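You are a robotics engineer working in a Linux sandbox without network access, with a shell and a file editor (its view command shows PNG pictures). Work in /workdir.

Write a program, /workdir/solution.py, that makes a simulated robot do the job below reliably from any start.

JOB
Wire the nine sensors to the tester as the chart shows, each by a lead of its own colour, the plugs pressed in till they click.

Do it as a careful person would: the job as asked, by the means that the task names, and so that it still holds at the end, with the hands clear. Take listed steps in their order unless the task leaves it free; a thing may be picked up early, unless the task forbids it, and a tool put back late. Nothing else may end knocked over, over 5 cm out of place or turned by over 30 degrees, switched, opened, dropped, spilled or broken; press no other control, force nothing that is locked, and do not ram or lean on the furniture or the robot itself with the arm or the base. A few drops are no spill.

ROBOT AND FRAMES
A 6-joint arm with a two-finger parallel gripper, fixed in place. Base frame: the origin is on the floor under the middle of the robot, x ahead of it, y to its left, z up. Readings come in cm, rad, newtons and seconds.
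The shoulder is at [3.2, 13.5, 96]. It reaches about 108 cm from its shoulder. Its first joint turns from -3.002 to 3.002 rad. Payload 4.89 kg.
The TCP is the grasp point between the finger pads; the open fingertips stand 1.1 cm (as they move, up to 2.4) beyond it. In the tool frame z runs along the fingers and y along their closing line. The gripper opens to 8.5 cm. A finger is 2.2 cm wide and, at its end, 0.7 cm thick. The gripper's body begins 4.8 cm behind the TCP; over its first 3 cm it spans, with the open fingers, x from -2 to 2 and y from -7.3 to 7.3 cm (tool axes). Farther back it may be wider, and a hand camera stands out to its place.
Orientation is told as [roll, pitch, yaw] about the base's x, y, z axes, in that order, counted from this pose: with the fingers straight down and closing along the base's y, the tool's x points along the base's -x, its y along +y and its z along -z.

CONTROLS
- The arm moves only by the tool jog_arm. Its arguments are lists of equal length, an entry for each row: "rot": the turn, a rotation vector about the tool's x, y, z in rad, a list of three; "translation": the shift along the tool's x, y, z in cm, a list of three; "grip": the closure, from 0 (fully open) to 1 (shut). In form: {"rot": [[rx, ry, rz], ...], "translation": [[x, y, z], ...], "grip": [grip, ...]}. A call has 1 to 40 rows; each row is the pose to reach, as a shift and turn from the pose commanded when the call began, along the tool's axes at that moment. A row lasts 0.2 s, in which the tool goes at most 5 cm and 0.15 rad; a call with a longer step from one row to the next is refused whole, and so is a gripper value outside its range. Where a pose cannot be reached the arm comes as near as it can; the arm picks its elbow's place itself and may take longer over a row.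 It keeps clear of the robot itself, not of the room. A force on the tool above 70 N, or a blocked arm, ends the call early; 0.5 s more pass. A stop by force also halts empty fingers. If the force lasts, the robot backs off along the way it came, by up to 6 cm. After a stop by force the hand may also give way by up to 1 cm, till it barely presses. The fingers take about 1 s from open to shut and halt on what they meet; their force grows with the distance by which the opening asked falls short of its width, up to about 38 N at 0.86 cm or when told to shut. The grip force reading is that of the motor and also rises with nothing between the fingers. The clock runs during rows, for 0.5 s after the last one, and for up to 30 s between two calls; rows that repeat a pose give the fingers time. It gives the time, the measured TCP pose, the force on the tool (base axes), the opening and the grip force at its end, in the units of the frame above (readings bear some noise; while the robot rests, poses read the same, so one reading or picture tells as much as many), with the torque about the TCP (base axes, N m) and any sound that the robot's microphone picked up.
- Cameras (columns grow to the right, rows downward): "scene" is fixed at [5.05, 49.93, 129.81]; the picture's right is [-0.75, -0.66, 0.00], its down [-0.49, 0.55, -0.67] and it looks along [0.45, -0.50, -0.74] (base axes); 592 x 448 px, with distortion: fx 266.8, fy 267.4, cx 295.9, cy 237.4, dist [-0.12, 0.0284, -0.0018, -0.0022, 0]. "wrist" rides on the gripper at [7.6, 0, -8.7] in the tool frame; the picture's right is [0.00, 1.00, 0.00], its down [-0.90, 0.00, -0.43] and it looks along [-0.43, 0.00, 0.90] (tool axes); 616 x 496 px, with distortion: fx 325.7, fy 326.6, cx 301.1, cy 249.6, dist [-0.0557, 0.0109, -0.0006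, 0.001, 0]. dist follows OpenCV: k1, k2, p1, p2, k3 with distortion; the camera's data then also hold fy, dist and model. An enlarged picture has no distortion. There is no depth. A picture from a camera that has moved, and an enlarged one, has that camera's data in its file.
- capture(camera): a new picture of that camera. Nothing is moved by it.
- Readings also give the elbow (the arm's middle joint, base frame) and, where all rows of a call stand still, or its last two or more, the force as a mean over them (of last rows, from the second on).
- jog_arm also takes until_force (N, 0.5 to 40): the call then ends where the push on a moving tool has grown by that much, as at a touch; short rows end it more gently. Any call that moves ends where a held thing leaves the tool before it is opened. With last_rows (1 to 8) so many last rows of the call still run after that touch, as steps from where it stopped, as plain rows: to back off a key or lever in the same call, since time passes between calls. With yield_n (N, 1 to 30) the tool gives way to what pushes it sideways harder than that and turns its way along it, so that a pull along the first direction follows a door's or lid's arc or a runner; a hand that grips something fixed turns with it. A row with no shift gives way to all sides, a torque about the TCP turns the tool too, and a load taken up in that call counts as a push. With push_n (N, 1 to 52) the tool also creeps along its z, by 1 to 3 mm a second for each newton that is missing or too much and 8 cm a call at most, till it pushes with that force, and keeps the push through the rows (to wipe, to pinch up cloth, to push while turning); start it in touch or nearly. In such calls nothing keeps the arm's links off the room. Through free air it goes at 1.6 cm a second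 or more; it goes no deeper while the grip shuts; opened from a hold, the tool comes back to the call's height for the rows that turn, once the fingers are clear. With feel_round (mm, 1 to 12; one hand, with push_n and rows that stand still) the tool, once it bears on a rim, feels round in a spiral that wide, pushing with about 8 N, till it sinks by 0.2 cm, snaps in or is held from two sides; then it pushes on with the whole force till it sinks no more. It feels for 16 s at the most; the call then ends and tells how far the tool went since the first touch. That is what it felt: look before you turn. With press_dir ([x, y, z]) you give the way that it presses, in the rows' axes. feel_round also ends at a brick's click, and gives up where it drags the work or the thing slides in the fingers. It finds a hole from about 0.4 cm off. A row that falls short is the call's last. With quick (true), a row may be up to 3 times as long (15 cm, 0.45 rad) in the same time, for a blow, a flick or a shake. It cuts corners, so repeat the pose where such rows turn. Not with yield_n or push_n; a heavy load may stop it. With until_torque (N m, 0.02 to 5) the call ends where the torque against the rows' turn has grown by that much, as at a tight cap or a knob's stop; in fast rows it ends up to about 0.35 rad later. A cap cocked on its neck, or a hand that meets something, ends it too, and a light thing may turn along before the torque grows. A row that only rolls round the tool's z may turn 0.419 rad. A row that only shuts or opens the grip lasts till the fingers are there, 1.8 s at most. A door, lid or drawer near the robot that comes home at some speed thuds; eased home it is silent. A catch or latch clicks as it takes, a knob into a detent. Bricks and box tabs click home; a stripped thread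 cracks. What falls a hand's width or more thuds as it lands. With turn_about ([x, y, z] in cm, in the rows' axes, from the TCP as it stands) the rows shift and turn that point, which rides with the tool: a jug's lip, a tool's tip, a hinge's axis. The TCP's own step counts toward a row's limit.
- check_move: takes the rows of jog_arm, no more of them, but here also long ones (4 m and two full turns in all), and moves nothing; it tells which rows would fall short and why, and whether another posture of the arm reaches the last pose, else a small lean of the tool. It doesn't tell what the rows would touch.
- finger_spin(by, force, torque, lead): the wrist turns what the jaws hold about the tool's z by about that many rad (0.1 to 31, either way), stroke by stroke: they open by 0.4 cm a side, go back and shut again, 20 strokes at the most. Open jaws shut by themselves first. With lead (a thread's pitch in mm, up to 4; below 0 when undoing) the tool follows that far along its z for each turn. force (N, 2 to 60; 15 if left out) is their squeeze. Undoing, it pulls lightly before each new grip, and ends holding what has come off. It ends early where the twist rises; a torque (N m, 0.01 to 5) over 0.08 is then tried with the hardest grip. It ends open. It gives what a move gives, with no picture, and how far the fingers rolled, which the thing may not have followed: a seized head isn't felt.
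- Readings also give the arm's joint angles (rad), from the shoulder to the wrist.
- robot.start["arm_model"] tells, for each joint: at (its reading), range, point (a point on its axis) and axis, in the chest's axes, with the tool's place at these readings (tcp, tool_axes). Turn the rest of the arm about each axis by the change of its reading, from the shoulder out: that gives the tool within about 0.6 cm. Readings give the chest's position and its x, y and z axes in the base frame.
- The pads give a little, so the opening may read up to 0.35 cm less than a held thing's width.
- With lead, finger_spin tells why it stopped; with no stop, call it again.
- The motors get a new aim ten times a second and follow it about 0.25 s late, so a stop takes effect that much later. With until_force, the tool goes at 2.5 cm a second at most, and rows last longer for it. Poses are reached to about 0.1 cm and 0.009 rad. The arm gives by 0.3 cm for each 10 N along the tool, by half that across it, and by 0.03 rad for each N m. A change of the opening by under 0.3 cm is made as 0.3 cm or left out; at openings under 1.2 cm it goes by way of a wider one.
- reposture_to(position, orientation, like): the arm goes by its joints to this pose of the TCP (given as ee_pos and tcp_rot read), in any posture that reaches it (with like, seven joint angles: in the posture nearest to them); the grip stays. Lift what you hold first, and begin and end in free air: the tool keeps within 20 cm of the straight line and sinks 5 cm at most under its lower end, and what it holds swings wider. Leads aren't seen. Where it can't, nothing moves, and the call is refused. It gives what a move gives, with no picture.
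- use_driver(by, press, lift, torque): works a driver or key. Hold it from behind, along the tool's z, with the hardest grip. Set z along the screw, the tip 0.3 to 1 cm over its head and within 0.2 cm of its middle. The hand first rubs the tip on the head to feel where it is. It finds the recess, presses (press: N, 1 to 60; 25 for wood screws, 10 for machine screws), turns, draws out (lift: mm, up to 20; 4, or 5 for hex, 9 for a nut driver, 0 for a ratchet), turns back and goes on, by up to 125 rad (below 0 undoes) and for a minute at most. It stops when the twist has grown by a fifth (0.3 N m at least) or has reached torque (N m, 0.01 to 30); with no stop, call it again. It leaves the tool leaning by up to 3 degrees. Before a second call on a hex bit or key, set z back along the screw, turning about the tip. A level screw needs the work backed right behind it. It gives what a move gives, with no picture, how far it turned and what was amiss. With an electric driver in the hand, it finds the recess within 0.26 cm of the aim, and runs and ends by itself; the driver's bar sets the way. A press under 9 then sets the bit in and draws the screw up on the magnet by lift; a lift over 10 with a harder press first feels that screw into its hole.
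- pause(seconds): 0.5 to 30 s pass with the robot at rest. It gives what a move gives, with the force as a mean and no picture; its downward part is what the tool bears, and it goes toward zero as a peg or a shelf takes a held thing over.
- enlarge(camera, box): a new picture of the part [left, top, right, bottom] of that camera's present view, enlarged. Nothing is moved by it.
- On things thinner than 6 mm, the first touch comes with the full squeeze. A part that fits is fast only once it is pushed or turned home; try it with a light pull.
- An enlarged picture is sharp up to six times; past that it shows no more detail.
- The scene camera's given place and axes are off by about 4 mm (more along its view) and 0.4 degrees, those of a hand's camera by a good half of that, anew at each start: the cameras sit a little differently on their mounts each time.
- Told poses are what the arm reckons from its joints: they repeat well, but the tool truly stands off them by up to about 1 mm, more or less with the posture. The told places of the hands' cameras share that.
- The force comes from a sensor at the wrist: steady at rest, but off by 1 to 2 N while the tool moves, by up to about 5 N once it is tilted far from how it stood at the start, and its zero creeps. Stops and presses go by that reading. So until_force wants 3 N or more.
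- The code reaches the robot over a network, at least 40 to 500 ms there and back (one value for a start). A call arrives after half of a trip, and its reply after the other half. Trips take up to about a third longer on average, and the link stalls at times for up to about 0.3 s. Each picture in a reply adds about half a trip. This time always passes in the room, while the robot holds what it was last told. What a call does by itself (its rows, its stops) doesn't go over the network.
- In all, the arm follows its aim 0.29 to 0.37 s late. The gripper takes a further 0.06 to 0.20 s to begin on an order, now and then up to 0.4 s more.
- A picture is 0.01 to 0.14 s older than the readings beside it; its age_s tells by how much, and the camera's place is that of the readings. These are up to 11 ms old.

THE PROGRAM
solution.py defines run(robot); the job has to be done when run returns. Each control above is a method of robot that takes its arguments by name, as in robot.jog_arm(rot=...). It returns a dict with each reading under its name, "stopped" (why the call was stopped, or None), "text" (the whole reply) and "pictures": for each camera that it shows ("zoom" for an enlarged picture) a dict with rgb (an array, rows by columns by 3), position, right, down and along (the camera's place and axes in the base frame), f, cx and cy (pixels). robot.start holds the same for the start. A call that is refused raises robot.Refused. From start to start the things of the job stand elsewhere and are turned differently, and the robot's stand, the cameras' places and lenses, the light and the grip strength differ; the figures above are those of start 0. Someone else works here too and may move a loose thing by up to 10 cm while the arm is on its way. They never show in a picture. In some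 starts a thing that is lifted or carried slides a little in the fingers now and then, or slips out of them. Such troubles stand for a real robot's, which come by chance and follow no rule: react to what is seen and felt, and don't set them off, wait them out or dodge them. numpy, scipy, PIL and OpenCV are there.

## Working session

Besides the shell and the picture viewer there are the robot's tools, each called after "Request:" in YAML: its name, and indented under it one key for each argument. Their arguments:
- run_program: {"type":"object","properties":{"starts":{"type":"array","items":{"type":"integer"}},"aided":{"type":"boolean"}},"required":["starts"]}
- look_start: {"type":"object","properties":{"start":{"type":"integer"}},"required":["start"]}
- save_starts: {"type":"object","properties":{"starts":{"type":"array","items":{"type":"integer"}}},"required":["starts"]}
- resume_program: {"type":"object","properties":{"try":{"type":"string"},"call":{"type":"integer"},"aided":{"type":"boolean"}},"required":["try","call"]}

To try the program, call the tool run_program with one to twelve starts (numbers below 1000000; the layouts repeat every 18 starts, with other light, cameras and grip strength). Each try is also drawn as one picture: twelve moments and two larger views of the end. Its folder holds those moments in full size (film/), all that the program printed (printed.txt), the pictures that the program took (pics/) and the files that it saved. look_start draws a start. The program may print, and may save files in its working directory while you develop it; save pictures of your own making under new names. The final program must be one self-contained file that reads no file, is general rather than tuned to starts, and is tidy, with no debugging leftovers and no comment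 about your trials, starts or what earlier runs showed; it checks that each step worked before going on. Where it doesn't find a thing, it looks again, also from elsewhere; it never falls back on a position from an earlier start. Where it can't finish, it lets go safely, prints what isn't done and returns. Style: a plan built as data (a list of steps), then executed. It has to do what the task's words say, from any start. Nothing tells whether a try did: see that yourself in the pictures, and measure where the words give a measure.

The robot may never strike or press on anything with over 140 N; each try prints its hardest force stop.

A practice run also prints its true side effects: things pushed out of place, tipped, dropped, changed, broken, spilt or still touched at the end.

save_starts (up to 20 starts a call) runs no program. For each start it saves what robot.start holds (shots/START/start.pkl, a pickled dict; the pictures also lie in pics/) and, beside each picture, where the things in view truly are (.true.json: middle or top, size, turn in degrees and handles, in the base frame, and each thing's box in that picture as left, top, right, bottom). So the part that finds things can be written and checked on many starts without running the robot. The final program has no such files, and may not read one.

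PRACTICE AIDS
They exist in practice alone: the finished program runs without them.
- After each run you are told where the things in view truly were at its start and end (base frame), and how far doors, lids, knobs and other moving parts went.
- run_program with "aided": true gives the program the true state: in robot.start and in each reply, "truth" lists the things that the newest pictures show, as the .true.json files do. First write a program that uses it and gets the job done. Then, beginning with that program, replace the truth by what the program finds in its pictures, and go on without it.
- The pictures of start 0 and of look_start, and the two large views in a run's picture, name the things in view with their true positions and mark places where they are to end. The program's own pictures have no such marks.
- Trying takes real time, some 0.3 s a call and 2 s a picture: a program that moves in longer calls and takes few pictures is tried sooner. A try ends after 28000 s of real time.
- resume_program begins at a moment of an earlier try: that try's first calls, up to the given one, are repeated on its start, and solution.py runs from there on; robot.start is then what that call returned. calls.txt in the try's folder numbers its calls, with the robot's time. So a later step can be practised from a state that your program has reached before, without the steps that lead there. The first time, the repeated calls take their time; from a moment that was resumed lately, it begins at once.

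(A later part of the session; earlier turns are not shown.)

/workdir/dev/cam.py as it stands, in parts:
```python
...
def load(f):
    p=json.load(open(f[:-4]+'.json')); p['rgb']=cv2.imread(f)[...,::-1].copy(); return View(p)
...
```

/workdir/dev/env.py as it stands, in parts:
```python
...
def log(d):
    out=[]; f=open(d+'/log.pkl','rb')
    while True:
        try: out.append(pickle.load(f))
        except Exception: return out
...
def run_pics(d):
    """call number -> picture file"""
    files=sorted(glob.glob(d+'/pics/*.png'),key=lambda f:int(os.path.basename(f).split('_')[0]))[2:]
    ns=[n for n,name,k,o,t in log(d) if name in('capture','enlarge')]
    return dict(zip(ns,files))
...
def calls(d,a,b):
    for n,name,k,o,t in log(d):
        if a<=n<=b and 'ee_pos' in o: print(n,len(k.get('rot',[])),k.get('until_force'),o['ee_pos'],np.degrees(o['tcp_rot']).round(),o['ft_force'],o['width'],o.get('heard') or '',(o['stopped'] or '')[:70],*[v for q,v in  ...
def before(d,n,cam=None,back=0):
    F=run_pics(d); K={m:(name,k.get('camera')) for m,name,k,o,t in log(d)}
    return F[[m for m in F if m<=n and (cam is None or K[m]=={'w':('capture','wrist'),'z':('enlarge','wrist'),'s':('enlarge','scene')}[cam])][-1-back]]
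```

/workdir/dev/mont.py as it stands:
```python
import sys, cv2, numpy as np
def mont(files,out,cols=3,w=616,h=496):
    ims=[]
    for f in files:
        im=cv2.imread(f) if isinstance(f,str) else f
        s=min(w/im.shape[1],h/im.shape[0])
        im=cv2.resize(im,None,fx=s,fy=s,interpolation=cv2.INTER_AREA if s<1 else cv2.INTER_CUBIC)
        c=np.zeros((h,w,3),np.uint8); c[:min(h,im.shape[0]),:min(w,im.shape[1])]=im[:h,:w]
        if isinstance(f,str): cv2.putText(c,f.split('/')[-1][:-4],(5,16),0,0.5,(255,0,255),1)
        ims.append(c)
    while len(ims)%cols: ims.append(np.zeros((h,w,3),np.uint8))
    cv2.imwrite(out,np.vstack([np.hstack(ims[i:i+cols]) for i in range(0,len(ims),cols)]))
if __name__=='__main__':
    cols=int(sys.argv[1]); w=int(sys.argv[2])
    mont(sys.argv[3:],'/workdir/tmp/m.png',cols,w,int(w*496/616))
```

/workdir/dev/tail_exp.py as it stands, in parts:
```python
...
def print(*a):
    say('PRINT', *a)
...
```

```bash
cd /workdir && cat src/a_head.py src/g_cell.py
```

```text
"""Wire nine sensors to a tester with patch leads, as the chart behind the tester shows.

The wrist camera surveys the sockets and reads the chart. For each line of the chart the robot then
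takes a lead of that colour by one plug, lays the other plug down in front of the sensors, presses the
first into the sensor, picks the second up and presses it into the tester.

Units are cm, rad and N. A pose is a pair (position, rotation matrix) in the base frame.
"""
import copy
import itertools
from dataclasses import dataclass, field, replace

import cv2
import numpy as np
from scipy import ndimage, optimize
from scipy.spatial.transform import Rotation

UP = np.array([0.0, 0.0, 1.0])
TOOL_DOWN = np.diag([-1.0, 1.0, -1.0])

# The things of the job.
COLOURS = ("red", "yellow", "blue")
ROW_COLOURS = {"sensor": COLOURS * 3, "tester": tuple(c for c in COLOURS for _ in range(3))}
ROW_LABELS = {"sensor": "123456789", "tester": "ABCDEFGHJ"}
ROW_HEIGHT = {"sensor": 6.7, "tester": 7.0}      # socket mouths above the bench
EYE_RADIUS = {"sensor": 0.35, "tester": 0.7}     # uncoloured middle of a socket's coloured ring
PITCH = 4.0
BENCH_Z = 74.0
HALF_BODY = np.array([0.7, 0.7, 1.4])            # a plug's body; its z points to the pin
BODY_ROUNDING = 0.2
PIN = 1.0
BOOT = 1.0
CABLE = 29.0

# The hand.
PAD_CORNER = np.array([1.1, 0.0, 2.4])           # a fingertip's corner on the camera's side
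FINGER = 0.7                                     # a fingertip's thickness
FULL_OPENING = 8.5


class Trouble(Exception):
    """A step did not work."""


def unit(v):
    v = np.asarray(v, float)
    return v / np.linalg.norm(v, axis=-1, keepdims=True)


def turn(vector):
    return cv2.Rodrigues(np.asarray(vector, float))[0]


def turn_between(a, b):
    """The rotation vector, in the axes of a, that turns a into b."""
    return Rotation.from_matrix(a.T @ b).as_rotvec()


def heading(yaw):
    return np.array([np.cos(yaw), np.sin(yaw), 0.0])


def yaw_of(v):
    return float(np.arctan2(v[1], v[0]))


def wrap(angle):
    return (angle + np.pi) % (2 * np.pi) - np.pi


def tool_axes(yaw, pitch=0.0, roll=0.0):
    return Rotation.from_euler("xyz", [roll, pitch, yaw]).as_matrix() @ TOOL_DOWN


# ---------------------------------------------------------------- what is where

CELL = 0.15            # the bench map's grain
ROW_BOX = {"sensor": np.array([[-2.5, -21.0, -7.0], [2.5, 21.0, -4.0]]),
           "tester": np.array([[-3.3, -20.0, -7.0], [3.3, 20.0, 0.0]])}
SENSOR_SECTION = np.array([[-1.3, -7.0], [1.3, 0.0]])
ARCHES_BOX = np.array([[-1.0, -20.0, 0.0], [12.0, 20.0, 14.0]])     # where the cables of wired leads may stand
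LINK_RADII = np.array([5.8, 4.5, 5.8, 4.5, 5.8, 4.5])


def hand_spheres(opening):
    """The hand as spheres (x, y, z, radius) in the tool frame: its finger ends, and the rest."""
    ends, rest = [], []
    for side in (-1, 1):
        ends += [(x, side * (opening / 2 + 0.35), z, 0.35) for x in (-0.8, 0, 0.8) for z in (2.1, 1.3, 0.5)]
        ends += [(0, side * (opening / 2 + 0.7), z, 0.7) for z in (1.2, 0.3, -0.6)]
        rest += [(0, side * y, z, r) for y, z, r in ((opening / 2 + 1.6, -2.4, 1.5), (opening / 4 + 3.6, -4.6, 1.4),
                                                     (5.4, -7.0, 1.3), (1.8, -5.5, 2.0), (2.2, -8.0, 2.0))]
        rest += [(x, side * 0.9, z, 0.6) for x, z in ((-4.95, -8.45), (-4.95, -11.5), (8.4, -8.6), (7.0, -9.3))]
        rest += [(x, side * 1.5, -10.2, 1.0) for x in (-2.5, 2.5)]
    rest += [(0, 0, -6.8, 2.0), (8.2, 0, -10, 1.6), (5.3, 0, -11.3, 1.0)]
    rest += [(0, 0, z, 3.9) for z in (-12.5, -15, -17.5, -20)]
    return np.array(ends), np.array(rest)


def box_distance(points, box):
    out = np.maximum(box[0] - points, points - box[1])
    return np.linalg.norm(np.maximum(out, 0), axis=-1) + np.minimum(out.max(-1), 0)


@dataclass
class Lead:
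    """A loose lead, seen from one plug, with as much of its cable as could be followed."""
    plug: Plug
    mate: Plug | None
    cable: np.ndarray

    @property
    def curl(self):
        """From -1 to 1: whether the other end lies right or left of the way that the cable sets out."""
        end = self.mate.tail if self.mate else self.cable[-1]
        return float(np.clip((end - self.plug.tail) @ np.cross(self.plug.way, UP) / 2, -1, 1))

    @property
    def coiled(self):
        return np.linalg.norm(self.cable - self.plug.tail, axis=1).max() < min(10.0, 0.3 * len(self.cable) - 2)

    @property
    def plugs(self):
        return [self.plug] + [self.mate] * (self.mate is not None)


class Bench:
    """The rack, the chart, the plugs that are in, and a map of the loose leads."""

    def __init__(self, linkage, rows, chart):
        self.linkage, self.rows, self.chart = linkage, rows, chart
        self.frame = rows["sensor"]
        self.seated = {}      # for each socket with a plug, the yaw of the hand that pressed it in
        self.loose = []
        self.marks = []       # (place, cost): where something did not work, or a plug was laid ready
        self.corner = np.array([-36.0, -66.0])
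        back, left = np.meshgrid(np.arange(-36, 34, CELL), np.arange(-66, 66, CELL), indexing="ij")
        self.ground = self.place(back, left, 0.3)
        self.paint = np.zeros(back.shape, np.uint8)
        self.top = np.zeros(back.shape, np.uint8)

    def place(self, back, left, height):
        """The point that far behind and left of the middle sensor, and that high above the bench."""
        local = np.broadcast_arrays(back, left, height + BENCH_Z - self.frame.middle[2])
        return self.frame.middle + np.stack(local, -1) @ self.frame.axes.T

    def socket(self, end):
        """The mouth of a socket, named by its row and its index."""
        return self.rows[end[0]].socket(end[1])

    def cells(self, points):
        index = np.round((self.frame.local(points)[..., :2] - self.corner) / CELL).astype(int)
        return tuple(np.moveaxis(np.clip(index, 0, np.array(self.top.shape) - 1), -1, 0))

    def distance(self, points):
        """From each point to the nearest thing that stands on the bench."""
        sheet = (points - self.chart.origin) @ self.chart.axes
        gaps = [box_distance(row.local(points), ROW_BOX[kind]) for kind, row in self.rows.items()]
        back, left, height = np.moveaxis(self.frame.local(points), -1, 0)
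        radius = np.hypot(back, left - PITCH * np.clip(np.round(left / PITCH), -4, 4))
        gaps += [box_distance(np.stack([radius, height], -1), SENSOR_SECTION), box_distance(sheet, CHART_BOX)]
        mouths = np.reshape([self.socket(end) for end in self.seated], (-1, 3))
        plugs = box_distance(points[..., None, :] - mouths, np.outer([0, 4.2], UP)) - 0.8
        return np.min(gaps + [plugs.min(-1, initial=99)], 0)

    def clearance(self, pose, opening, fingers=True, arches=False):
        """The least gap between the robot and the bench or what stands on it; negative if out of reach."""
        links = self.linkage.solve(pose)
        if links is None:
            return -99.0
        ends, rest = hand_spheres(opening)
        spheres = np.vstack([ends, rest]) if fingers else rest
        points = np.vstack([pose[0] + spheres[:, :3] @ pose[1].T, links])
        gaps = np.minimum(self.distance(points), points[:, 2] - BENCH_Z)
        if arches and self.seated:
            gaps = np.minimum(gaps, box_distance(self.frame.local(points), ARCHES_BOX))
        return float(np.min(gaps - np.concatenate([spheres[:, 3], LINK_RADII])))

    def in_sight(self, view, points):
        """Which points on the bench a view shows steeply, and not behind the fingers, rack or chart."""
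        slope = (view.position - points) / (view.position - points)[..., 2:]
        seen = above_fingers(view, points) & (np.linalg.norm(slope, axis=-1) < 1.45)
        for height in (0, 3, 6, 9, 12) if self.seated else (0, 3, 6):
            back, left, _ = np.moveaxis(self.frame.local(points + height * slope), -1, 0)
            seen &= (back < -1.6) | (np.abs(left) > 18)
        sheet, eye = (points - self.chart.origin) @ self.chart.axes, (view.position - self.chart.origin) @ self.chart.axes
        across = eye[0] + (sheet[..., 0] - eye[0]) * eye[2] / np.maximum(eye[2] - sheet[..., 2], 1e-3)
        return seen & ((sheet[..., 2] > 0) | (np.abs(across) > CHART_BOX[1, 0]))

    def update(self, view):
        """Replace what is known of the part of the bench that a view shows."""
        seen = self.in_sight(view, self.ground)
        pixels = view.pixel(self.ground[seen])
        green = np.zeros_like(self.top)
        green[seen] = sample(view.tint("green"), pixels) > 0.3
        known = cv2.findNonZero(self.top | cv2.morphologyEx(green, cv2.MORPH_OPEN, disc(5)))
        if known is not None:
            cv2.fillConvexPoly(self.top, cv2.convexHull(known), 1)
        red, yellow, blue = (sample(view.tint(colour), pixels) for colour in COLOURS)
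        # A thin red cable blurs into the green and then looks brownish.
        self.paint[seen] = np.select([red > np.maximum(yellow - 0.4, -0.12), yellow > 0.25, blue > 0.1], [1, 2, 3])
        fresh = lying_plugs(view, self.in_sight)
        self.loose = fresh + [old for old in self.loose
                              if not self.in_sight(view, np.array([old.tip, old.tail])).all()
                              and all(np.linalg.norm(old.centre - new.centre) > 1.2 for new in fresh)]

    def trace(self, plug):
        """Follow a loose plug's cable on the map."""
        paint = cv2.GaussianBlur(np.float32(self.paint == COLOURS.index(plug.colour) + 1), (0, 0), 1.2)
        kin = [other for other in self.loose if other.colour == plug.colour and other is not plug]
        bends = np.linspace(-0.7, 0.7, 15)
        points, yaw = [plug.tail], yaw_of(-plug.way)
        while len(points) < 2.2 * CABLE:
            for other in kin if len(points) > 1.5 * CABLE else ():
                if np.linalg.norm(other.tail - points[-1]) < 1.2:
                    return Lead(plug, other, np.array(points))
            ahead = points[-1] + np.array([np.outer([0.4, 0.8, 1.2], heading(yaw + bend)) for bend in bends])
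            score = paint[self.cells(ahead)].mean(1) * (1 - 0.6 * bends ** 2)
            if score.max() < 0.08:
                break
            yaw += bends[score.argmax()]
            points.append(points[-1] + 0.5 * heading(yaw))
        beside = [other for other in kin if np.linalg.norm(other.tail - plug.tail) < 5 and other.way @ plug.way > 0.95]
        return Lead(plug, next(iter(beside), None), np.array(points))

    def without(self, lead):
        """The map's paint with a lead taken away."""
        paint = self.paint.copy()
        for points, width in [(lead.cable, 1.3)] + [([plug.tail, plug.tip], 3.0) for plug in lead.plugs]:
            line = np.int32(self.cells(np.array(points))[::-1]).T
            cv2.polylines(paint, [line.copy()], False, 0, int(width / CELL))
        return paint

    def take(self, lead):
        self.paint = self.without(lead)
        self.loose = [plug for plug in self.loose if all(plug is not end for end in lead.plugs)]

    def mapped(self, plug):
        """Whether the map already has something of a plug's colour where it lies."""
        return self.paint[self.cells(plug.centre)] == COLOURS.index(plug.colour) + 1

    def bias(self, place):
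        """A cost that steers a new attempt by what happened at a place before."""
        return sum(cost for mark, cost in self.marks if np.linalg.norm((mark - place)[:2]) < 3)

    def within_reach(self, pose):
        """The pose, drawn toward the bench's front as far as the arm needs, or else set more upright."""
        yaw, pitch, roll = self.linkage.angles(pose)
        poses = ((pose[0] - step * self.frame.axes[:, 0], axes)
                 for axes in (pose[1], tool_axes(yaw, 0.8 * pitch, 0.8 * roll)) for step in np.arange(0, 45, 1.5))
        return next((p for p in poses if self.linkage.reaches(p)), pose)

    def room(self, paint):
        """For each cell, the distance to the nearest lead or edge."""
        return cv2.distanceTransform(np.uint8((self.top > 0) & (paint == 0)), cv2.DIST_L2, 5) * CELL

    def route(self, start, goal, opening):
        """Poses that lead from start to goal well clear of everything."""
        def free(way, arches):
            poses = self.linkage.rows([start, start, *way], 3, 0.2)
            poses = [pose for pose in poses[:-1][:4] if self.linkage.reaches(pose)] + poses[min(4, len(poses) - 1):]
            wanted = min(2.5, *(self.clearance(poses[k], opening, arches=arches) for k in (0, -1)))
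            return all(self.clearance(pose, opening, arches=arches) > max(wanted, -20) - 0.15 for pose in poses)

        ways = [[goal]]
        for upright, inward, rise in itertools.product((False, True), (1.0, 0.85), (0, 5, 10, 16, 24)):
            level = max(start[0][2], goal[0][2]) + rise
            ways.append([(np.array([*(inward * pose[0][:2]), level]),
                          tool_axes(self.linkage.angles(pose)[0]) if upright else pose[1])
                         for pose in (start, goal)] + [goal])
        for arches, way in itertools.product((True, False), ways):
            if free(way, False) and (not arches or free(way, True)):
                return way
        raise Trouble("no free way for the arm")
```

```bash
cd /workdir && cat src/h_choose.py; python3 - <<'E'
exec(open('dev/env.py').read())
calls('runs/018_start2',262,290)
E
```

```text
# ---------------------------------------------------------------- choices

CAMERA = np.array([7.6, 0.0, -8.7])
SIGHT = unit([-0.12, 0.0, 1.0])      # the middle of the wrist picture's part that the fingers leave free
GRASP_OPENING = 2.6
WIDE_OPENING = 3.8
HANG = 26.3                          # from a held plug's centre down to the tip of the hanging one
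LOOP = 6.0                           # and how far behind the upright hand it hangs
ALONGSIDE = np.radians(105)          # the hand's yaw to the rack while it lays a lead along the sensors
OUTWARD = np.radians(150)            # and while it holds a coiled lead, whose free plug stays near the held one
REGRIP_COST = 5.0                    # of having to set a plug down and grasp it anew


@dataclass
class Grasp:
    """How the hand takes a plug. The frame's x runs along the plug, and the hand comes in along its z.

    The hand leans back over the cable, so that it is nearly upright once the plug is."""
    cost: float
    frame: np.ndarray
    lean: float
    floor: float
    opening: float = GRASP_OPENING

    def pose(self, plug, standoff=0.0):
        axes = self.frame @ turn([0, self.lean, 0])
        # The pads end short of the plug's shoulder, or they would land on the socket before it does.
        forth = np.clip(0.8 - PAD_CORNER[0] * np.cos(self.lean), 0, 0.25)
        tips = plug.centre + self.frame @ [forth, 0, 0.9 - PAD_CORNER[0] * abs(np.sin(self.lean))]
        tips[2] = max(tips[2], self.floor + np.abs(axes[2, :2]) @ [PAD_CORNER[0], self.opening / 2 + FINGER - 0.4])
        return tips - PAD_CORNER[2] * axes[:, 2] - standoff * self.frame[:, 2], axes


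def raised(pose, height):
    return pose[0] + height * UP, pose[1]


def backed(pose, distance):
    return pose[0] - distance * pose[1][:, 2], pose[1]


def viewpoint(target, distance, yaw, pitch):
    axes = tool_axes(yaw, pitch)
    return target - axes @ (CAMERA + distance * SIGHT), axes


def upright_pose(held, tip, yaw):
    """The pose that sets a held plug upright with its tip at a place; the cable leaves toward yaw."""
    axes = tool_axes(yaw, held.lean - np.pi / 2)
    return tip - axes @ held.tip, axes


def hanging_pose(bench, held, place, height, yaw):
    """The pose in which a lead, held at that height above the bench, hangs over a place."""
    middle = bench.linkage.bearing(place - LOOP * heading(yaw))
    yaw = np.clip(yaw, middle - 2.7, middle + 2.7)
    centre = np.array([*place[:2], BENCH_Z + height]) - LOOP * heading(yaw)
    return bench.within_reach((centre - tool_axes(yaw) @ held.centre, tool_axes(yaw)))


def possible_grasps(bench, plug, wished_lean):
    """Grasps of a plug that lies, leans or dangles, whatever is around it."""
    dip = np.arcsin(-plug.way[2]) * (plug.way[2] < -0.35)
    rise = np.degrees(np.arcsin(max(plug.way[2], 0)))
    floor = 0.22 + (plug.centre[2] - HALF_BODY[0] if not dip and plug.centre[2] > BENCH_Z + 2.5 else BENCH_Z)
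    beside = [unit((bench.socket(end) - plug.centre) * [1, 1, 0]) for end in bench.seated
              if np.linalg.norm(bench.socket(end) - plug.centre) < 7 and ROW_COLOURS[end[0]][end[1]] == plug.colour]
    rolls, skews = (range(-180, 180, 10), (0,)) if dip else (range(-18, 19, 6), range(-16, 17, 8))
    for roll, skew in itertools.product(rolls, skews):
        frame = tool_axes(yaw_of(-plug.way) + np.radians(skew), -dip) @ turn([np.radians(roll), 0, 0])
        if dip:
            # Square to the plug's faces, from above, and beside the loop that it dangles from.
            along, across = frame[:, 1] @ plug.axes[:, :2]
            cost = 2 * abs(along * across) + 1 + frame[2, 2] + sum(2 * abs(frame[:, 2] @ way) for way in beside)
        else:
            cost = 0.25 * abs(roll) + 0.08 * abs(skew)
        for lean in (60, 55, 50, 45, 30, 15, 0, -15, -30, -45):
            short = wished_lean + (5 if dip else rise) - lean
            firm = lean >= max(45, 40 + rise) and (dip or abs(roll) <= 6)
            more = max(0.14 * short, -0.06 * short) if firm else REGRIP_COST + 0.02 * abs(lean - 15)
            yield Grasp(cost + more, frame, np.radians(lean), floor)


def grasp_risk(bench, plug, grasp):
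    """What it costs that a grasp comes near other things; infinite if it cannot be made."""
    pose, near = grasp.pose(plug), grasp.pose(plug, 2)
    if pose[1][2, 2] > -0.4 or not bench.linkage.reaches(near):
        return np.inf
    spheres = np.vstack(hand_spheres(grasp.opening))
    points, radii = pose[0] + spheres[:, :3] @ pose[1].T, spheres[:, 3]
    if min(bench.distance(points) - radii) < 0.1:
        return np.inf
    gap = min(bench.clearance(p, grasp.opening, fingers=False)
              for p in (pose, near, bench.within_reach(raised(near, 6))))
    crowd = [box_distance((points - other.centre) @ other.axes, [-HALF_BODY, HALF_BODY]) - radii
             for other in bench.loose if 1.0 < np.linalg.norm(other.centre - plug.centre) < 20]
    return 2 * max(0.0, 1.4 - gap) + 25 * max(0.0, 0.2 - np.min(crowd, initial=1.0)) if gap > 0.6 else np.inf


def choose_grasp(bench, plug, wished_lean=60):
    """The best way to grasp a loose plug, or None."""
    best, least = None, np.inf
    for grasp in sorted(possible_grasps(bench, plug, wished_lean), key=lambda grasp: grasp.cost):
        if grasp.cost < least and (cost := grasp.cost + grasp_risk(bench, plug, grasp)) < least:
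            best, least = grasp, cost
    return best and replace(best, cost=least)


def widened(bench, plug, grasp):
    """The grasp with the fingers opened wide, if there is room for that."""
    wide = replace(grasp, opening=WIDE_OPENING)
    free = bench.room(bench.without(bench.trace(plug)))[bench.cells(plug.centre)] > 3.2
    return wide if free and grasp_risk(bench, plug, wide) < grasp_risk(bench, plug, grasp) + 0.3 else grasp


def choose_yaw(bench, held, socket, wish):
    """(cost, yaw): the way the cable is to leave the hand while it presses a held plug into a socket."""
    stubs = np.reshape([bench.socket(end) + height * UP for end in bench.seated for height in (3.8, 5.3)], (-1, 3))
    spheres = np.vstack(hand_spheres(GRASP_OPENING))
    best = np.inf, None
    for swivel in sorted(np.radians(np.arange(-172.5, 181, 7.5)), key=abs):
        if best[0] <= abs(swivel):
            break
        pose = upright_pose(held, socket - PIN * UP, wish + swivel)
        gap = min(bench.clearance(p, GRASP_OPENING, fingers=False) for p in (pose, raised(pose, 6), backed(pose, 3)))
        points = pose[0] + spheres[:, :3] @ pose[1].T
        near = np.min(np.linalg.norm(stubs[:, None] - points, axis=2) - spheres[:, 3], initial=9)
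        cost = abs(swivel) + 2 * max(0.0, 1.5 - near) + max(0.0, 2.0 - gap)
        if gap > 0.4 and cost < best[0]:
            best = cost, bench.linkage.angles(pose)[0]
    if best[1] is None:
        raise Trouble("there is no room for the hand at the socket")
    return best


def choose_lane(bench, sensor, lead, tried=()):
    """(cost, lane, yaw): the way from a sensor to where the lead's free plug is to lie, and the hand's yaw.

    The cable's curl should keep it off the sensors."""
    room, socket = bench.room(bench.without(lead)), bench.frame.socket(sensor)
    options = []
    for side in (-1, 1):
        yaw = bench.frame.yaw + side * (OUTWARD if lead.coiled else ALONGSIDE)
        cramped, _ = choose_yaw(bench, plug_in_hand(lead.plug.colour, 1.0), socket, yaw)
        base = 3 * cramped + 0.3 * len(bench.seated) if lead.coiled else 1.5 * (cramped + side * lead.curl + 1)
        base += 1.5 * (side * (sensor - bench.chart.wiring[sensor]) < 0)
        for slant in (26, 30, 34, 38, 42):
            way = heading(bench.frame.yaw + side * np.radians(90 + slant))
            track = room[bench.cells(socket + np.outer(np.arange(14, 29), way))]
            cost = base + np.mean(np.maximum(0, 5.0 - track) ** 2) * (not lead.coiled) + 0.05 * abs(slant - 34)
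            options.append((cost + sum(2 * (way @ lane > 0.7) + (way @ lane > 0.995) for lane in tried), way, yaw))
    return min(options, key=lambda option: option[0])


def correct_lane(bench, end, lane, plug):
    """(lane, yaw) for laying a lead anew, after its free plug came to rest too near the sensors."""
    back, left, _ = (plug.centre - bench.socket(end)) @ bench.frame.axes
    angle = wrap(yaw_of(lane) - bench.frame.yaw)
    side = np.sign(angle)
    swivel = wrap(side * np.arccos(max(-1, -11 / np.hypot(back, left))) - np.arctan2(left, back))
    angle = bench.frame.yaw + side * np.clip(side * (angle + swivel), 2.0, 3.0)
    return heading(angle), bench.seated[end] + swivel if np.hypot(back, left) < 10 else angle - side * 0.33


def choose_lead(bench, sensor):
    """(cost, lead): the best of the loose leads of a sensor's colour; the lead is None if none can be got at."""
    colour, options = ROW_COLOURS["sensor"][sensor], []
    for plug in bench.loose:
        if plug.colour == colour and (grasp := choose_grasp(bench, plug)):
            lead = bench.trace(plug)
            back, left, _ = bench.frame.local(lead.cable).T
            in_the_way = np.mean((back < -5) & (np.abs(left) < 32))
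            # Another lead that lies across this one is lifted with it, and stays on if it is near the hand.
            line = np.vstack([np.linspace(plug.tip, plug.tail, 16), lead.cable])
            covered = ~np.isin(bench.paint[bench.cells(line)], (0, COLOURS.index(colour) + 1))
            crossed = bench.room(bench.without(lead))[bench.cells(lead.cable[:14])].min() < 0.9
            cost = grasp.cost + choose_lane(bench, sensor, lead)[0] + bench.bias(plug.centre)
            cost += 2 * (lead.mate is None) + 3 * min(covered.sum(), 2) + 8 * covered[:28].any() + 3 * crossed
            options.append((cost - 4 * in_the_way + 0.1 * back.mean(), lead))
    return min(options, key=lambda option: option[0], default=(30.0, None))


def choose_spot(bench, near):
    """A free place in front of the sensors for a plug, and the way for its cable to lie from there."""
    room, options = bench.room(bench.paint), []
    for left, side in itertools.product(range(-36, 37, 3), (-1, 1)):
        place, way = bench.place(-11.5, left, 0), heading(bench.frame.yaw + side * np.radians(96))
        track = room[bench.cells(place + np.outer(np.arange(-4, 22), way))]
        cost = np.mean(np.maximum(0, 5.0 - track) ** 2) + 0.02 * np.linalg.norm(place + 16 * way - near)
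        options.append((cost + 0.04 * abs(left + 8 * side) + abs(bench.bias(place)), place, way))
    return min(options, key=lambda option: option[0])[1:]


def choose_order(bench):
    """The sensors in the order that costs least.

    The tester's plugs grow as one run, so that the hand can always lean over empty sockets there."""
    sensor_of = {socket: sensor for sensor, socket in bench.chart.wiring.items()}

    def extended(run, socket):
        total, order, state = run
        state = copy.copy(state)
        cost, lead = choose_lead(state, sensor_of[socket])
        if lead:
            state.take(lead)
        state.seated = state.seated | {("sensor", sensor_of[socket]): 0.0, ("tester", socket): 0.0}
        return total + cost - len(order) * (lead is None), order + [sensor_of[socket]], state

    runs = [(0.0, [], bench)] * 10
    for size in range(1, 10):
        runs = [min(extended(runs[first + 1], first), extended(runs[first], first + size - 1), key=lambda run: run[0])
                for first in range(10 - size)]
    return runs[0][1]


262 8 10 [76.39, -28.94, 84.64] [  0. -41. 101.] [-2.5, 4.1, -4.6] 1.41  stopped in row 8: the force on the tool changed by as much as was aske
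263 8 35 [76.4, -29.02, 84.07] [ -0. -42. 101.] [-5.4, 6.9, 20.0] 1.41 snap 
264 2 None [76.41, -29.01, 84.07] [  0. -42. 101.] [-4.8, 3.9, -7.6] 1.41  
265 1 None [76.41, -29.01, 84.08] [  0. -42. 101.] [-2.4, 2.7, -2.0] 2.6  
266 1 6 [76.9, -31.77, 87.25] [ -0. -42. 101.] [-2.7, 3.1, -2.1] 2.6  
267 4 5 [72.39, -31.68, 100.23] [  0. -42. 101.] [-2.6, 2.7, -2.6] 2.6  
268 15 None [60.29, -31.56, 102.64] [-0.  6.  0.] [0.0, 1.5, 0.1] 2.6  
270 4 None [73.02, -36.83, 102.58] [0. 6. 0.] [0.1, 1.0, 0.6] 2.6  
272 8 None [61.25, -42.33, 84.35] [ 0. 60.  4.] [-4.4, 6.8, 1.9] 3.8  
273 2 7 [61.28, -42.34, 78.38] [ 0. 60.  4.] [-4.6, 6.7, 2.2] 3.8  
275 2 6 [61.25, -42.32, 77.44] [ 1. 60.  4.] [-4.7, 7.0, 2.6] 3.8  stopped in row 2: the force on the tool changed by as much as was aske
277 1 None [61.27, -42.29, 77.5] [ 1. 60.  4.] [-3.8, 7.8, 4.3] 2.6  
278 1 6 [61.27, -42.29, 77.5] [ 1. 60.  4.] [-3.4, 7.2, 4.1] 2.6  
279 4 5 [59.74, -42.32, 90.45] [ 0. 60.  4.] [-4.0, 7.0, 1.3] 2.6  
280 8 None [65.42, -42.38, 102.63] [-1.  6.  0.] [-0.6, 0.9, -0.3] 2.6  
282 8 None [61.29, -42.28, 84.38] [-1. 60.  3.] [-4.3, 6.6, 1.1] 3.8  
283 2 7 [61.29, -42.31, 78.32] [-1. 60.  3.] [-4.4, 6.7, 2.0] 3.8  
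285 2 6 [61.27, -42.28, 77.48] [-0. 60.  3.] [-4.6, 7.2, 3.1] 3.8  stopped in row 2: the force on the tool changed by as much as was aske
287 1 None [61.31, -42.31, 77.52] [-0. 60.  3.] [-3.8, 6.7, 3.8] 2.6  
288 1 6 [61.31, -42.31, 77.52] [-0. 60.  3.] [-3.9, 6.9, 3.8] 2.6  
289 4 5 [59.84, -42.43, 90.47] [-0. 60.  3.] [-4.4, 7.0, 1.4] 2.6  
290 8 None [65.46, -42.58, 102.57] [0. 6. 0.] [-0.1, 1.5, -0.2] 2.6  
```

```bash
cd /workdir && python3 - <<'E'
exec(open('dev/env.py').read())
d='runs/018_start2'
F=run_pics(d)
print([n for n in F if 268<n<290])
mont([F[269],F[271],F[274],F[276]],'tmp/m.png',2,700,560)
for n,name,k,o,t in log(d):
    if n in(275,): print(o['text']); print(k)
    if n==274:
        for x in o['truth']: print(x['name'],x.get('centre'),x.get('tilt'))
E
```

```text
[269, 271, 274, 276, 281, 284, 286]
red lead [59.9, 26.1, 74.5] None
red plug [59.0, 16.2, 74.7] 90
red plug [62.3, 17.7, 74.7] 90
yellow lead [68.5, -13.9, 87.6] None
yellow plug [65.5, -22.9, 82.1] 3
yellow plug [76.0, -11.0, 82.4] 0
blue lead [69.8, -12.0, 86.7] None
blue plug [65.5, -3.0, 82.0] 1
blue plug [76.0, -19.0, 82.6] 1
red lead [63.7, 24.9, 75.7] None
red plug [67.5, 16.3, 74.7] 90
red plug [68.9, 17.5, 74.9] 83
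yellow lead [74.4, -14.7, 85.6] None
yellow plug [65.5, -10.9, 82.1] 3
yellow plug [76.0, -15.0, 82.4] 1
blue lead [67.7, -23.5, 86.0] None
clock: 750.6
ee_pos: [61.25, -42.32, 77.44]
tcp_rot: [0.009, 1.049, 0.064]
ft_force: [-4.7, 7.0, 2.6]
moment: [-0.45, -0.54, 0.85]
width: 3.8
finger_force: 0.8
joint angles: [-0.651, 1.332, 0.0, 0.459, 0.867, 2.168, -0.407]
elbow: [39.29, -24.5, 106.0]
joints allow a turn about the tool's z of: [3.316, -2.618]
chest position: [-0.0, -0.01, 96.0]
chest axes: [[1.0, 0.0, 0.0], [0.0, 1.0, 0.0], [0.0, 0.0, 1.0]]
stopped in row 2: the force on the tool changed by as much as was asked; the commanded pose now lies on the row's line, as far along as the tool got
{'rot': [[-0.00021799681442790007, 6.0692722875033386e-05, 0.0014735628603773988], [-0.00021799681442790007, 6.0692722875033386e-05, 0.0014735628603773988]], 'translation': [[-0.3734864536981505, 0.03781869953492573, 0.15811211806652692], [-1.7590771671525232, 0.03595131402475838, 0.9581964184126467]], 'grip': [0.5529411764705883, 0.5529411764705883], 'until_force': 6}
```

View /workdir/tmp/m.png

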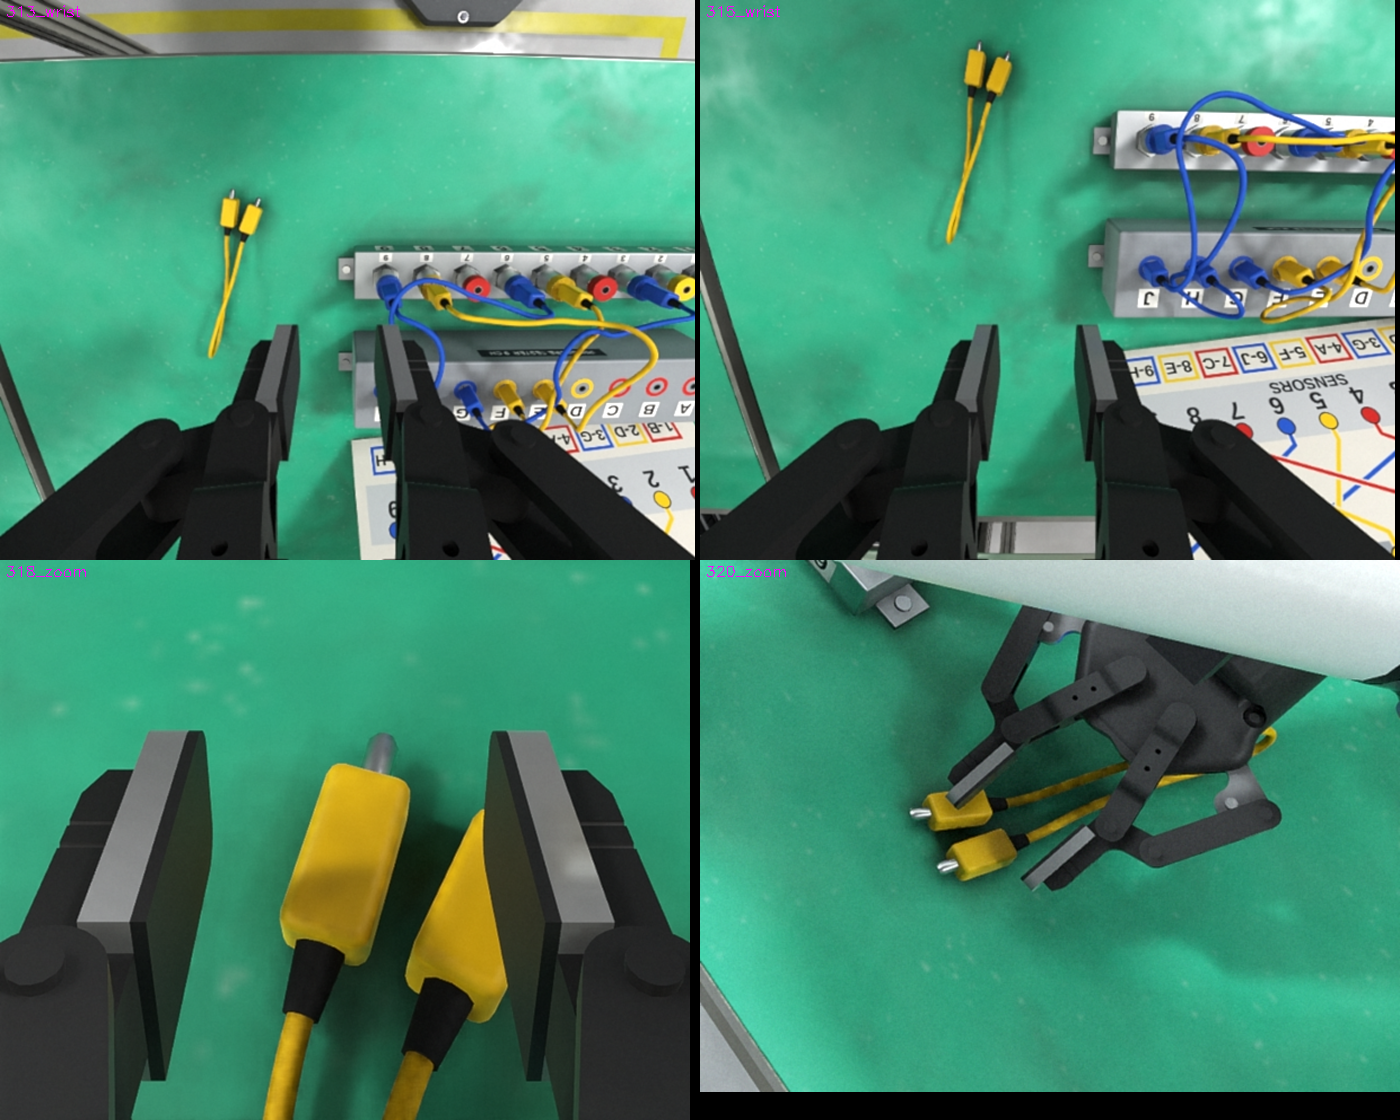

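```bash
cd /workdir && ls shots; ls shots/0 shots/0/pics; python3 - <<'E'
exec(open('dev/env.py').read())
for k in range(18):
    P=[]
    for f in glob.glob(f'shots/{k}/pics/*.true.json'):
        T=json.load(open(f))
        T=T if isinstance(T,list) else T.get('things',T)
        for x in T:
            if 'plug' in x['name']:
                c=np.array(x['centre'])
                if all(np.linalg.norm(c-p[1])>0.2 for p in P): P.append((x['name'][0],c,x))
    out=[]
    for a,b in itertools.combinations(P,2):
        d=np.linalg.norm(a[1]-b[1])
        if d<3.0: out.append(f'{a[0]}{b[0]}{d:.1f}')
    print(k,len(P),out)
print(P[0])
E
grep -n MISS runs/018_start{2,7}/say.txt | cut -c1-100
```

```text
0
1
10
11
12
13
14
15
16
17
2
3
4
5
6
7
8
9
shots/0:
pics
start.pkl

shots/0/pics:
000_scene.json
000_scene.png
000_scene.true.json
000_wrist.json
000_wrist.png
000_wrist.true.json
0 10 []
1 10 []
2 10 ['rr1.9']
3 10 []
4 10 []
5 10 []
6 10 []
7 10 []
8 10 []
9 10 []
10 10 []
11 10 []
12 10 []
13 10 []
14 10 []
15 10 []
16 10 []
17 10 ['rr2.4']
('r', array([63.7, 28.1, 74.7]), {'name': 'red plug', 'centre': [63.7, 28.1, 74.7], 'size': [1.4, 1.4, 4.8], 'yaw': -39.0, 'tilt': 90, 'foot_top_z': [74.0, 75.4], 'box': [355, 301, 383, 319]})
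runs/018_start2/say.txt:108: 275   751  1436   MISS [-0.07 -0.    1.07] 3.8
runs/018_start2/say.txt:114: 285   770  1455   MISS [-0.03  0.06  1.11] 3.8
runs/018_start2/say.txt:120: 295   790  1474   MISS [ 0.04 -0.04  1.08] 3.8
runs/018_start2/say.txt:126: 305   810  1492   MISS [-0.05  0.07  1.06] 3.8
runs/018_start2/say.txt:132: 315   830  1511   MISS [-0.01  0.07  1.08] 3.8
runs/018_start2/say.txt:138: 325   850  1530   MISS [ 0.06 -0.02  1.07] 3.8
runs/018_start2/say.txt:144: 335   870  1549   MISS [-0.04  0.    1.09] 3.8
runs/018_start2/say.txt:150: 345   891  1568   MISS [-0.07  0.    1.09] 3.8
runs/018_start2/say.txt:156: 355   910  1587   MISS [0.   0.04 1.02] 3.8
runs/018_start2/say.txt:162: 365   930  1610   MISS [-0.04 -0.05  1.08] 3.84
runs/018_start2/say.txt:168: 375   950  1630   MISS [-0.05  0.04  1.07] 3.8
runs/018_start2/say.txt:174: 385   970  1651   MISS [-0.02 -0.02  1.05] 3.84
runs/018_start2/say.txt:224: 498  1288  2231   MISS [-0.03 -0.    1.11] 3.8
runs/018_start2/say.txt:230: 508  1315  2263   MISS [-0.01  0.05  1.07] 3.8
runs/018_start2/say.txt:236: 518  1342  2295   MISS [-0.02  0.02  1.08] 3.8
runs/018_start2/say.txt:242: 528  1369  2328   MISS [-0.    0.    1.09] 3.84
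runs/018_start2/say.txt:248: 538  1396  2358   MISS [0.04 0.05 1.07] 3.84
runs/018_start2/say.txt:254: 548  1423  2393   MISS [0.03 0.04 1.07] 3.84
runs/018_start2/say.txt:260: 558  1450  2426   MISS [ 0.   -0.06  1.04] 3.84
runs/018_start2/say.txt:266: 568  1476  2457   MISS [0.02 0.03 1.08] 3.84
runs/018_start2/say.txt:272: 578  1502  2486   MISS [0.07 0.01 1.06] 3.84
runs/018_start2/say.txt:278: 588  1529  2517   MISS [ 0.02 -0.    1.08] 3.84
runs/018_start2/say.txt:284: 598  1557  2545   MISS [-0.03  0.02  1.07] 3.84
runs/018_start2/say.txt:290: 608  1584  2571   MISS [0.05 0.04 1.06] 3.84
runs/018_start2/say.txt:302: 628  1624  2623   MISS [0.06 0.02 1.06] 3.76
runs/018_start2/say.txt:308: 638  1645  2644   MISS [-0.06 -0.04  1.08] 3.88
runs/018_start2/say.txt:314: 648  1665  2665   MISS [-0.05 -0.01  1.05] 3.76
runs/018_start2/say.txt:320: 658  1686  2687   MISS [ 0.03 -0.04  1.07] 3.76
runs/018_start2/say.txt:326: 668  1706  2710   MISS [-0.01 -0.04  1.08] 3.76
runs/018_start2/say.txt:332: 678  1726  2733   MISS [0.04 0.04 1.06] 3.8
runs/018_start2/say.txt:338: 688  1746  2756   MISS [0.05 0.07 1.06] 3.8
runs/018_start2/say.txt:344: 698  1767  2777   MISS [0.03 0.08 1.08] 3.8
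runs/018_start2/say.txt:350: 708  1787  2801   MISS [ 0.05 -0.    1.08] 3.8
runs/018_start2/say.txt:356: 718  1807  2823   MISS [0.04 0.05 1.07] 3.8
runs/018_start2/say.txt:362: 728  1828  2846   MISS [-0.03 -0.06  1.07] 3.8
runs/018_start2/say.txt:368: 738  1848  2867   MISS [-0.02  0.01  1.08] 3.84
runs/018_start2/say.txt:375: 748  1873  2890   MISS [-0.08 -0.01  1.07] 3.84
runs/018_start2/say.txt:381: 758  1900  2915   MISS [-0.02 -0.04  1.  ] 3.84
runs/018_start2/say.txt:387: 768  1926  2940   MISS [-0.03  0.03  1.07] 3.84
runs/018_start2/say.txt:393: 778  1954  2966   MISS [0.03 0.06 1.1 ] 3.84
runs/018_start2/say.txt:399: 788  1981  2989   MISS [ 0.06 -0.02  1.09] 3.84
runs/018_start2/say.txt:405: 798  2008  3014   MISS [ 0.05 -0.    1.1 ] 3.84
runs/018_start2/say.txt:411: 808  2035  3038   MISS [ 0.02 -0.01  1.06] 3.84
runs/018_start2/say.txt:417: 818  2063  3063   MISS [-0.01 -0.07  0.98] 3.84
runs/018_start2/say.txt:423: 828  2090  3088   MISS [0.03 0.08 1.09] 3.84
runs/018_start2/say.txt:429: 838  2118  3112   MISS [0.01 0.03 1.11] 3.84
runs/018_start2/say.txt:435: 848  2145  3136   MISS [-0.   -0.    1.08] 3.88
runs/018_start2/say.txt:441: 858  2173  3161   MISS [-0.03 -0.02  1.08] 3.76
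runs/018_start7/say.txt:345: 955  2216  3266   MISS [ 0.04 -0.02  1.07] 2.6
runs/018_start7/say.txt:357: 983  2289  3355   MISS [-0.08 -0.01  1.07] 3.8
runs/018_start7/say.txt:363: 993  2309  3371   MISS [0.05 0.02 1.05] 3.8
runs/018_start7/say.txt:369:1003  2328  3386   MISS [0.01 0.06 1.04] 3.8
runs/018_start7/say.txt:375:1013  2348  3403   MISS [ 0.07 -0.06  1.17] 2.6
runs/018_start7/say.txt:381:1023  2368  3418   MISS [0.02 0.02 1.15] 2.6
runs/018_start7/say.txt:387:1033  2389  3434   MISS [-0.01  0.04  1.17] 2.6
runs/018_start7/say.txt:393:1043  2409  3452   MISS [-0.03 -0.03  1.16] 2.6
runs/018_start7/say.txt:399:1053  2429  3467   MISS [-0.03 -0.01  1.15] 2.6
runs/018_start7/say.txt:405:1063  2450  3481   MISS [0.   0.01 1.15] 2.6
runs/018_start7/say.txt:412:1073  2470  3497   MISS [ 0.01 -0.04  1.17] 2.6
runs/018_start7/say.txt:418:1083  2491  3512   MISS [ 0.04 -0.    1.16] 2.6
runs/018_start7/say.txt:424:1093  2512  3528   MISS [0.04 0.04 1.18] 2.6
runs/018_start7/say.txt:430:1103  2532  3544   MISS [0.04 0.02 1.14] 2.6
runs/018_start7/say.txt:436:1113  2553  3559   MISS [0.01 0.03 1.14] 2.6
runs/018_start7/say.txt:442:1123  2573  3575   MISS [-0.03 -0.03  1.16] 2.6
runs/018_start7/say.txt:448:1133  2594  3589   MISS [0.02 0.06 1.15] 2.6
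runs/018_start7/say.txt:454:1143  2614  3604   MISS [0.01 0.01 1.17] 2.6
runs/018_start7/say.txt:460:1153  2635  3619   MISS [-0.   -0.03  1.15] 2.6
runs/018_start7/say.txt:466:1163  2655  3634   MISS [-0.01 -0.01  1.16] 2.6
runs/018_start7/say.txt:472:1173  2676  3649   MISS [0.03 0.01 1.17] 2.6
runs/018_start7/say.txt:478:1183  2696  3665   MISS [-0.05  0.04  1.15] 2.6
```

```bash
cd /workdir && python3 - <<'E'
exec(open('dev/env.py').read())
# initial plug pairs from survey logs
for k in range(18):
    ds=sorted(glob.glob(f'runs/01[2-8]_start{k}'))
    ds=[d for d in ds if 'truth' in log(d)[0][3]] or sorted(glob.glob(f'runs/006_start{k}'))
    d=ds[-1]
    P=[]
    for n,name,kk,o,t in log(d)[:26]:
        for x in o.get('truth') or []:
            if 'plug' in x['name']:
                c=np.array(x['centre'])
                if all(np.linalg.norm(c-p[1])>0.5 for p in P) and c[2]<76: P.append((x['name'][0],c,x))
    out=[]
    for a,b in itertools.combinations(P,2):
        dd=np.linalg.norm(a[1]-b[1])
        if dd<3.4: out.append(f'{a[0]}{b[0]}{dd:.1f}')
    print(k,d,len(P),out)
d='runs/018_start7'
mont([before(d,955,'z'),before(d,983,'z'),before(d,1013,'z'),before(d,1013,'w'),before('runs/018_start2',498,'z'),before('runs/018_start2',498,'w')],'tmp/m.png',3,560,450)
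E
```

```text
Traceback (most recent call last):
  File "<stdin>", line 5, in <module>
  File "<string>", line 9, in log
FileNotFoundError: [Errno 2] No such file or directory: 'runs/014_start0/log.pkl'
```

View /workdir/tmp/m.png

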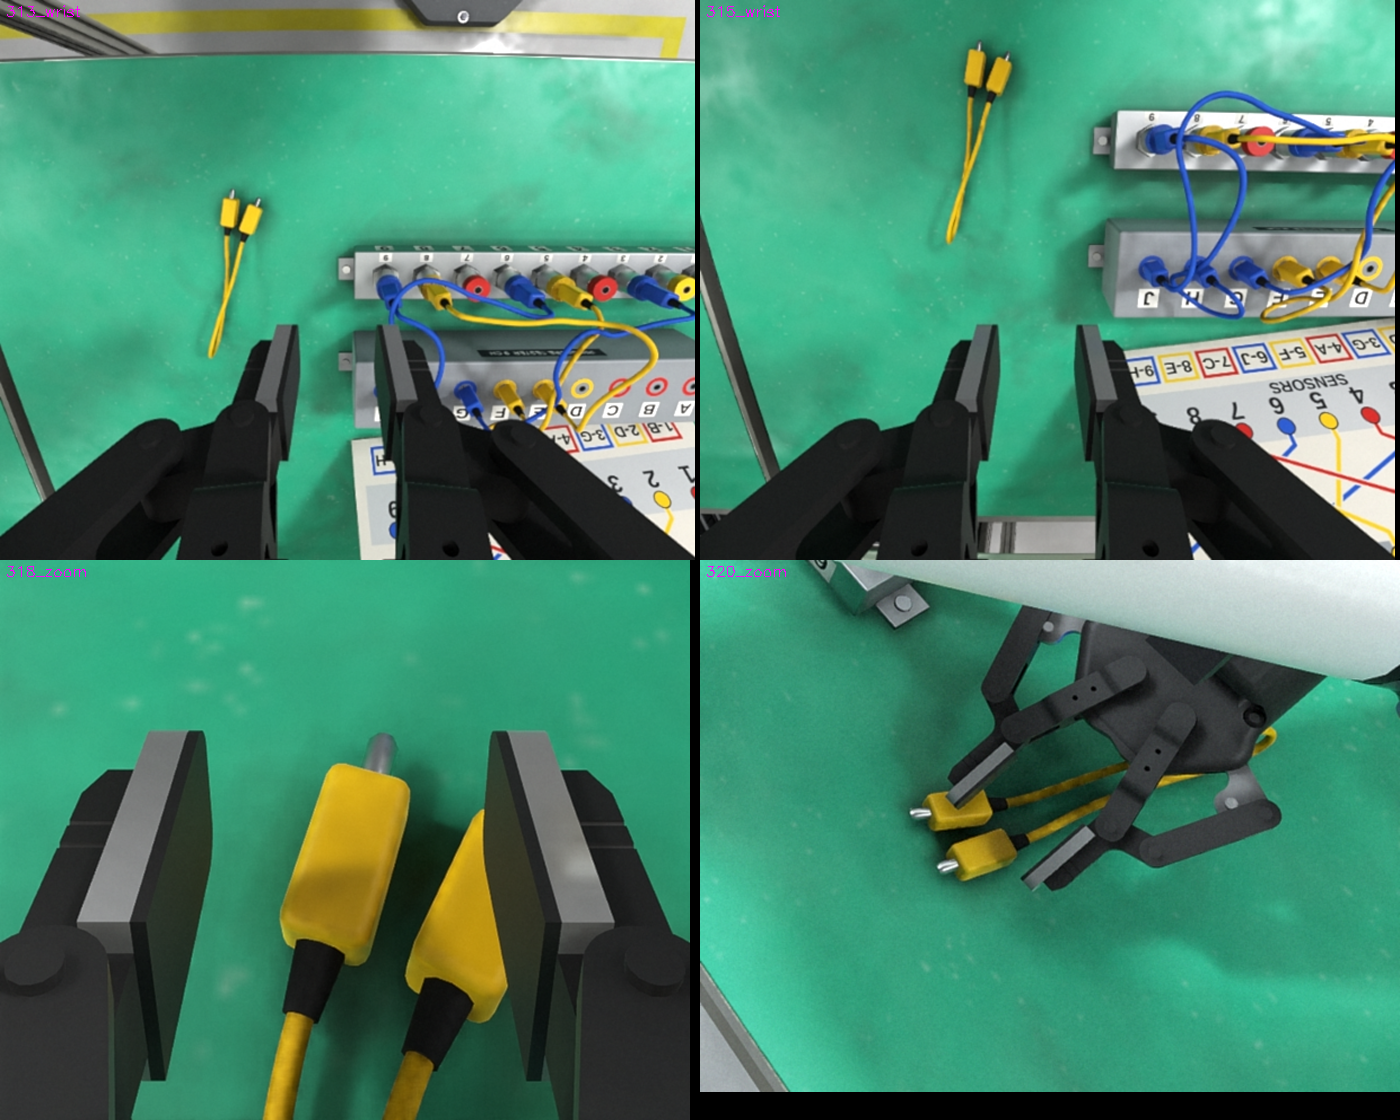

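```bash
cd /workdir && python3 - <<'E'
exec(open('dev/env.py').read())
# initial plug pairs from survey logs
for k in range(18):
    ds=sorted(glob.glob(f'runs/01[235-8]_start{k}'))
    ds=[d for d in ds if os.path.exists(d+'/log.pkl') and 'truth' in log(d)[0][3]] or sorted(glob.glob(f'runs/006_start{k}'))
    d=ds[-1]
    P=[]
    for n,name,kk,o,t in log(d)[:22]:
        for x in o.get('truth') or []:
            if 'plug' in x['name']:
                c=np.array(x['centre'])
                if all(np.linalg.norm(c-p[1])>0.5 for p in P) and c[2]<76: P.append((x['name'][0],c,x))
    out=[]
    for a,b in itertools.combinations(P,2):
        dd=np.linalg.norm(a[1]-b[1])
        if dd<3.4: out.append(f'{a[0]}{b[0]}{dd:.1f}')
    print(k,d,len(P),out)
d='runs/018_start7'
mont([before(d,955,'z'),before(d,983,'z'),before(d,1013,'z'),before(d,1013,'w'),before('runs/018_start2',498,'z'),before('runs/018_start2',498,'w')],'tmp/m.png',3,480,385)
E
```

```text
0 runs/016_start0 14 []
1 runs/018_start1 10 []
2 runs/018_start2 10 ['rr1.9']
3 runs/018_start3 10 []
4 runs/012_start4 10 []
5 runs/012_start5 10 []
6 runs/012_start6 10 []
7 runs/018_start7 12 ['bb3.3']
8 runs/006_start8 10 []
9 runs/018_start9 10 []
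10 runs/017_start10 10 []
11 runs/013_start11 10 []
12 runs/012_start12 10 []
13 runs/012_start13 14 []
14 runs/018_start14 10 []
15 runs/012_start15 10 []
16 runs/018_start16 10 []
17 runs/018_start17 10 ['rr2.4']
```

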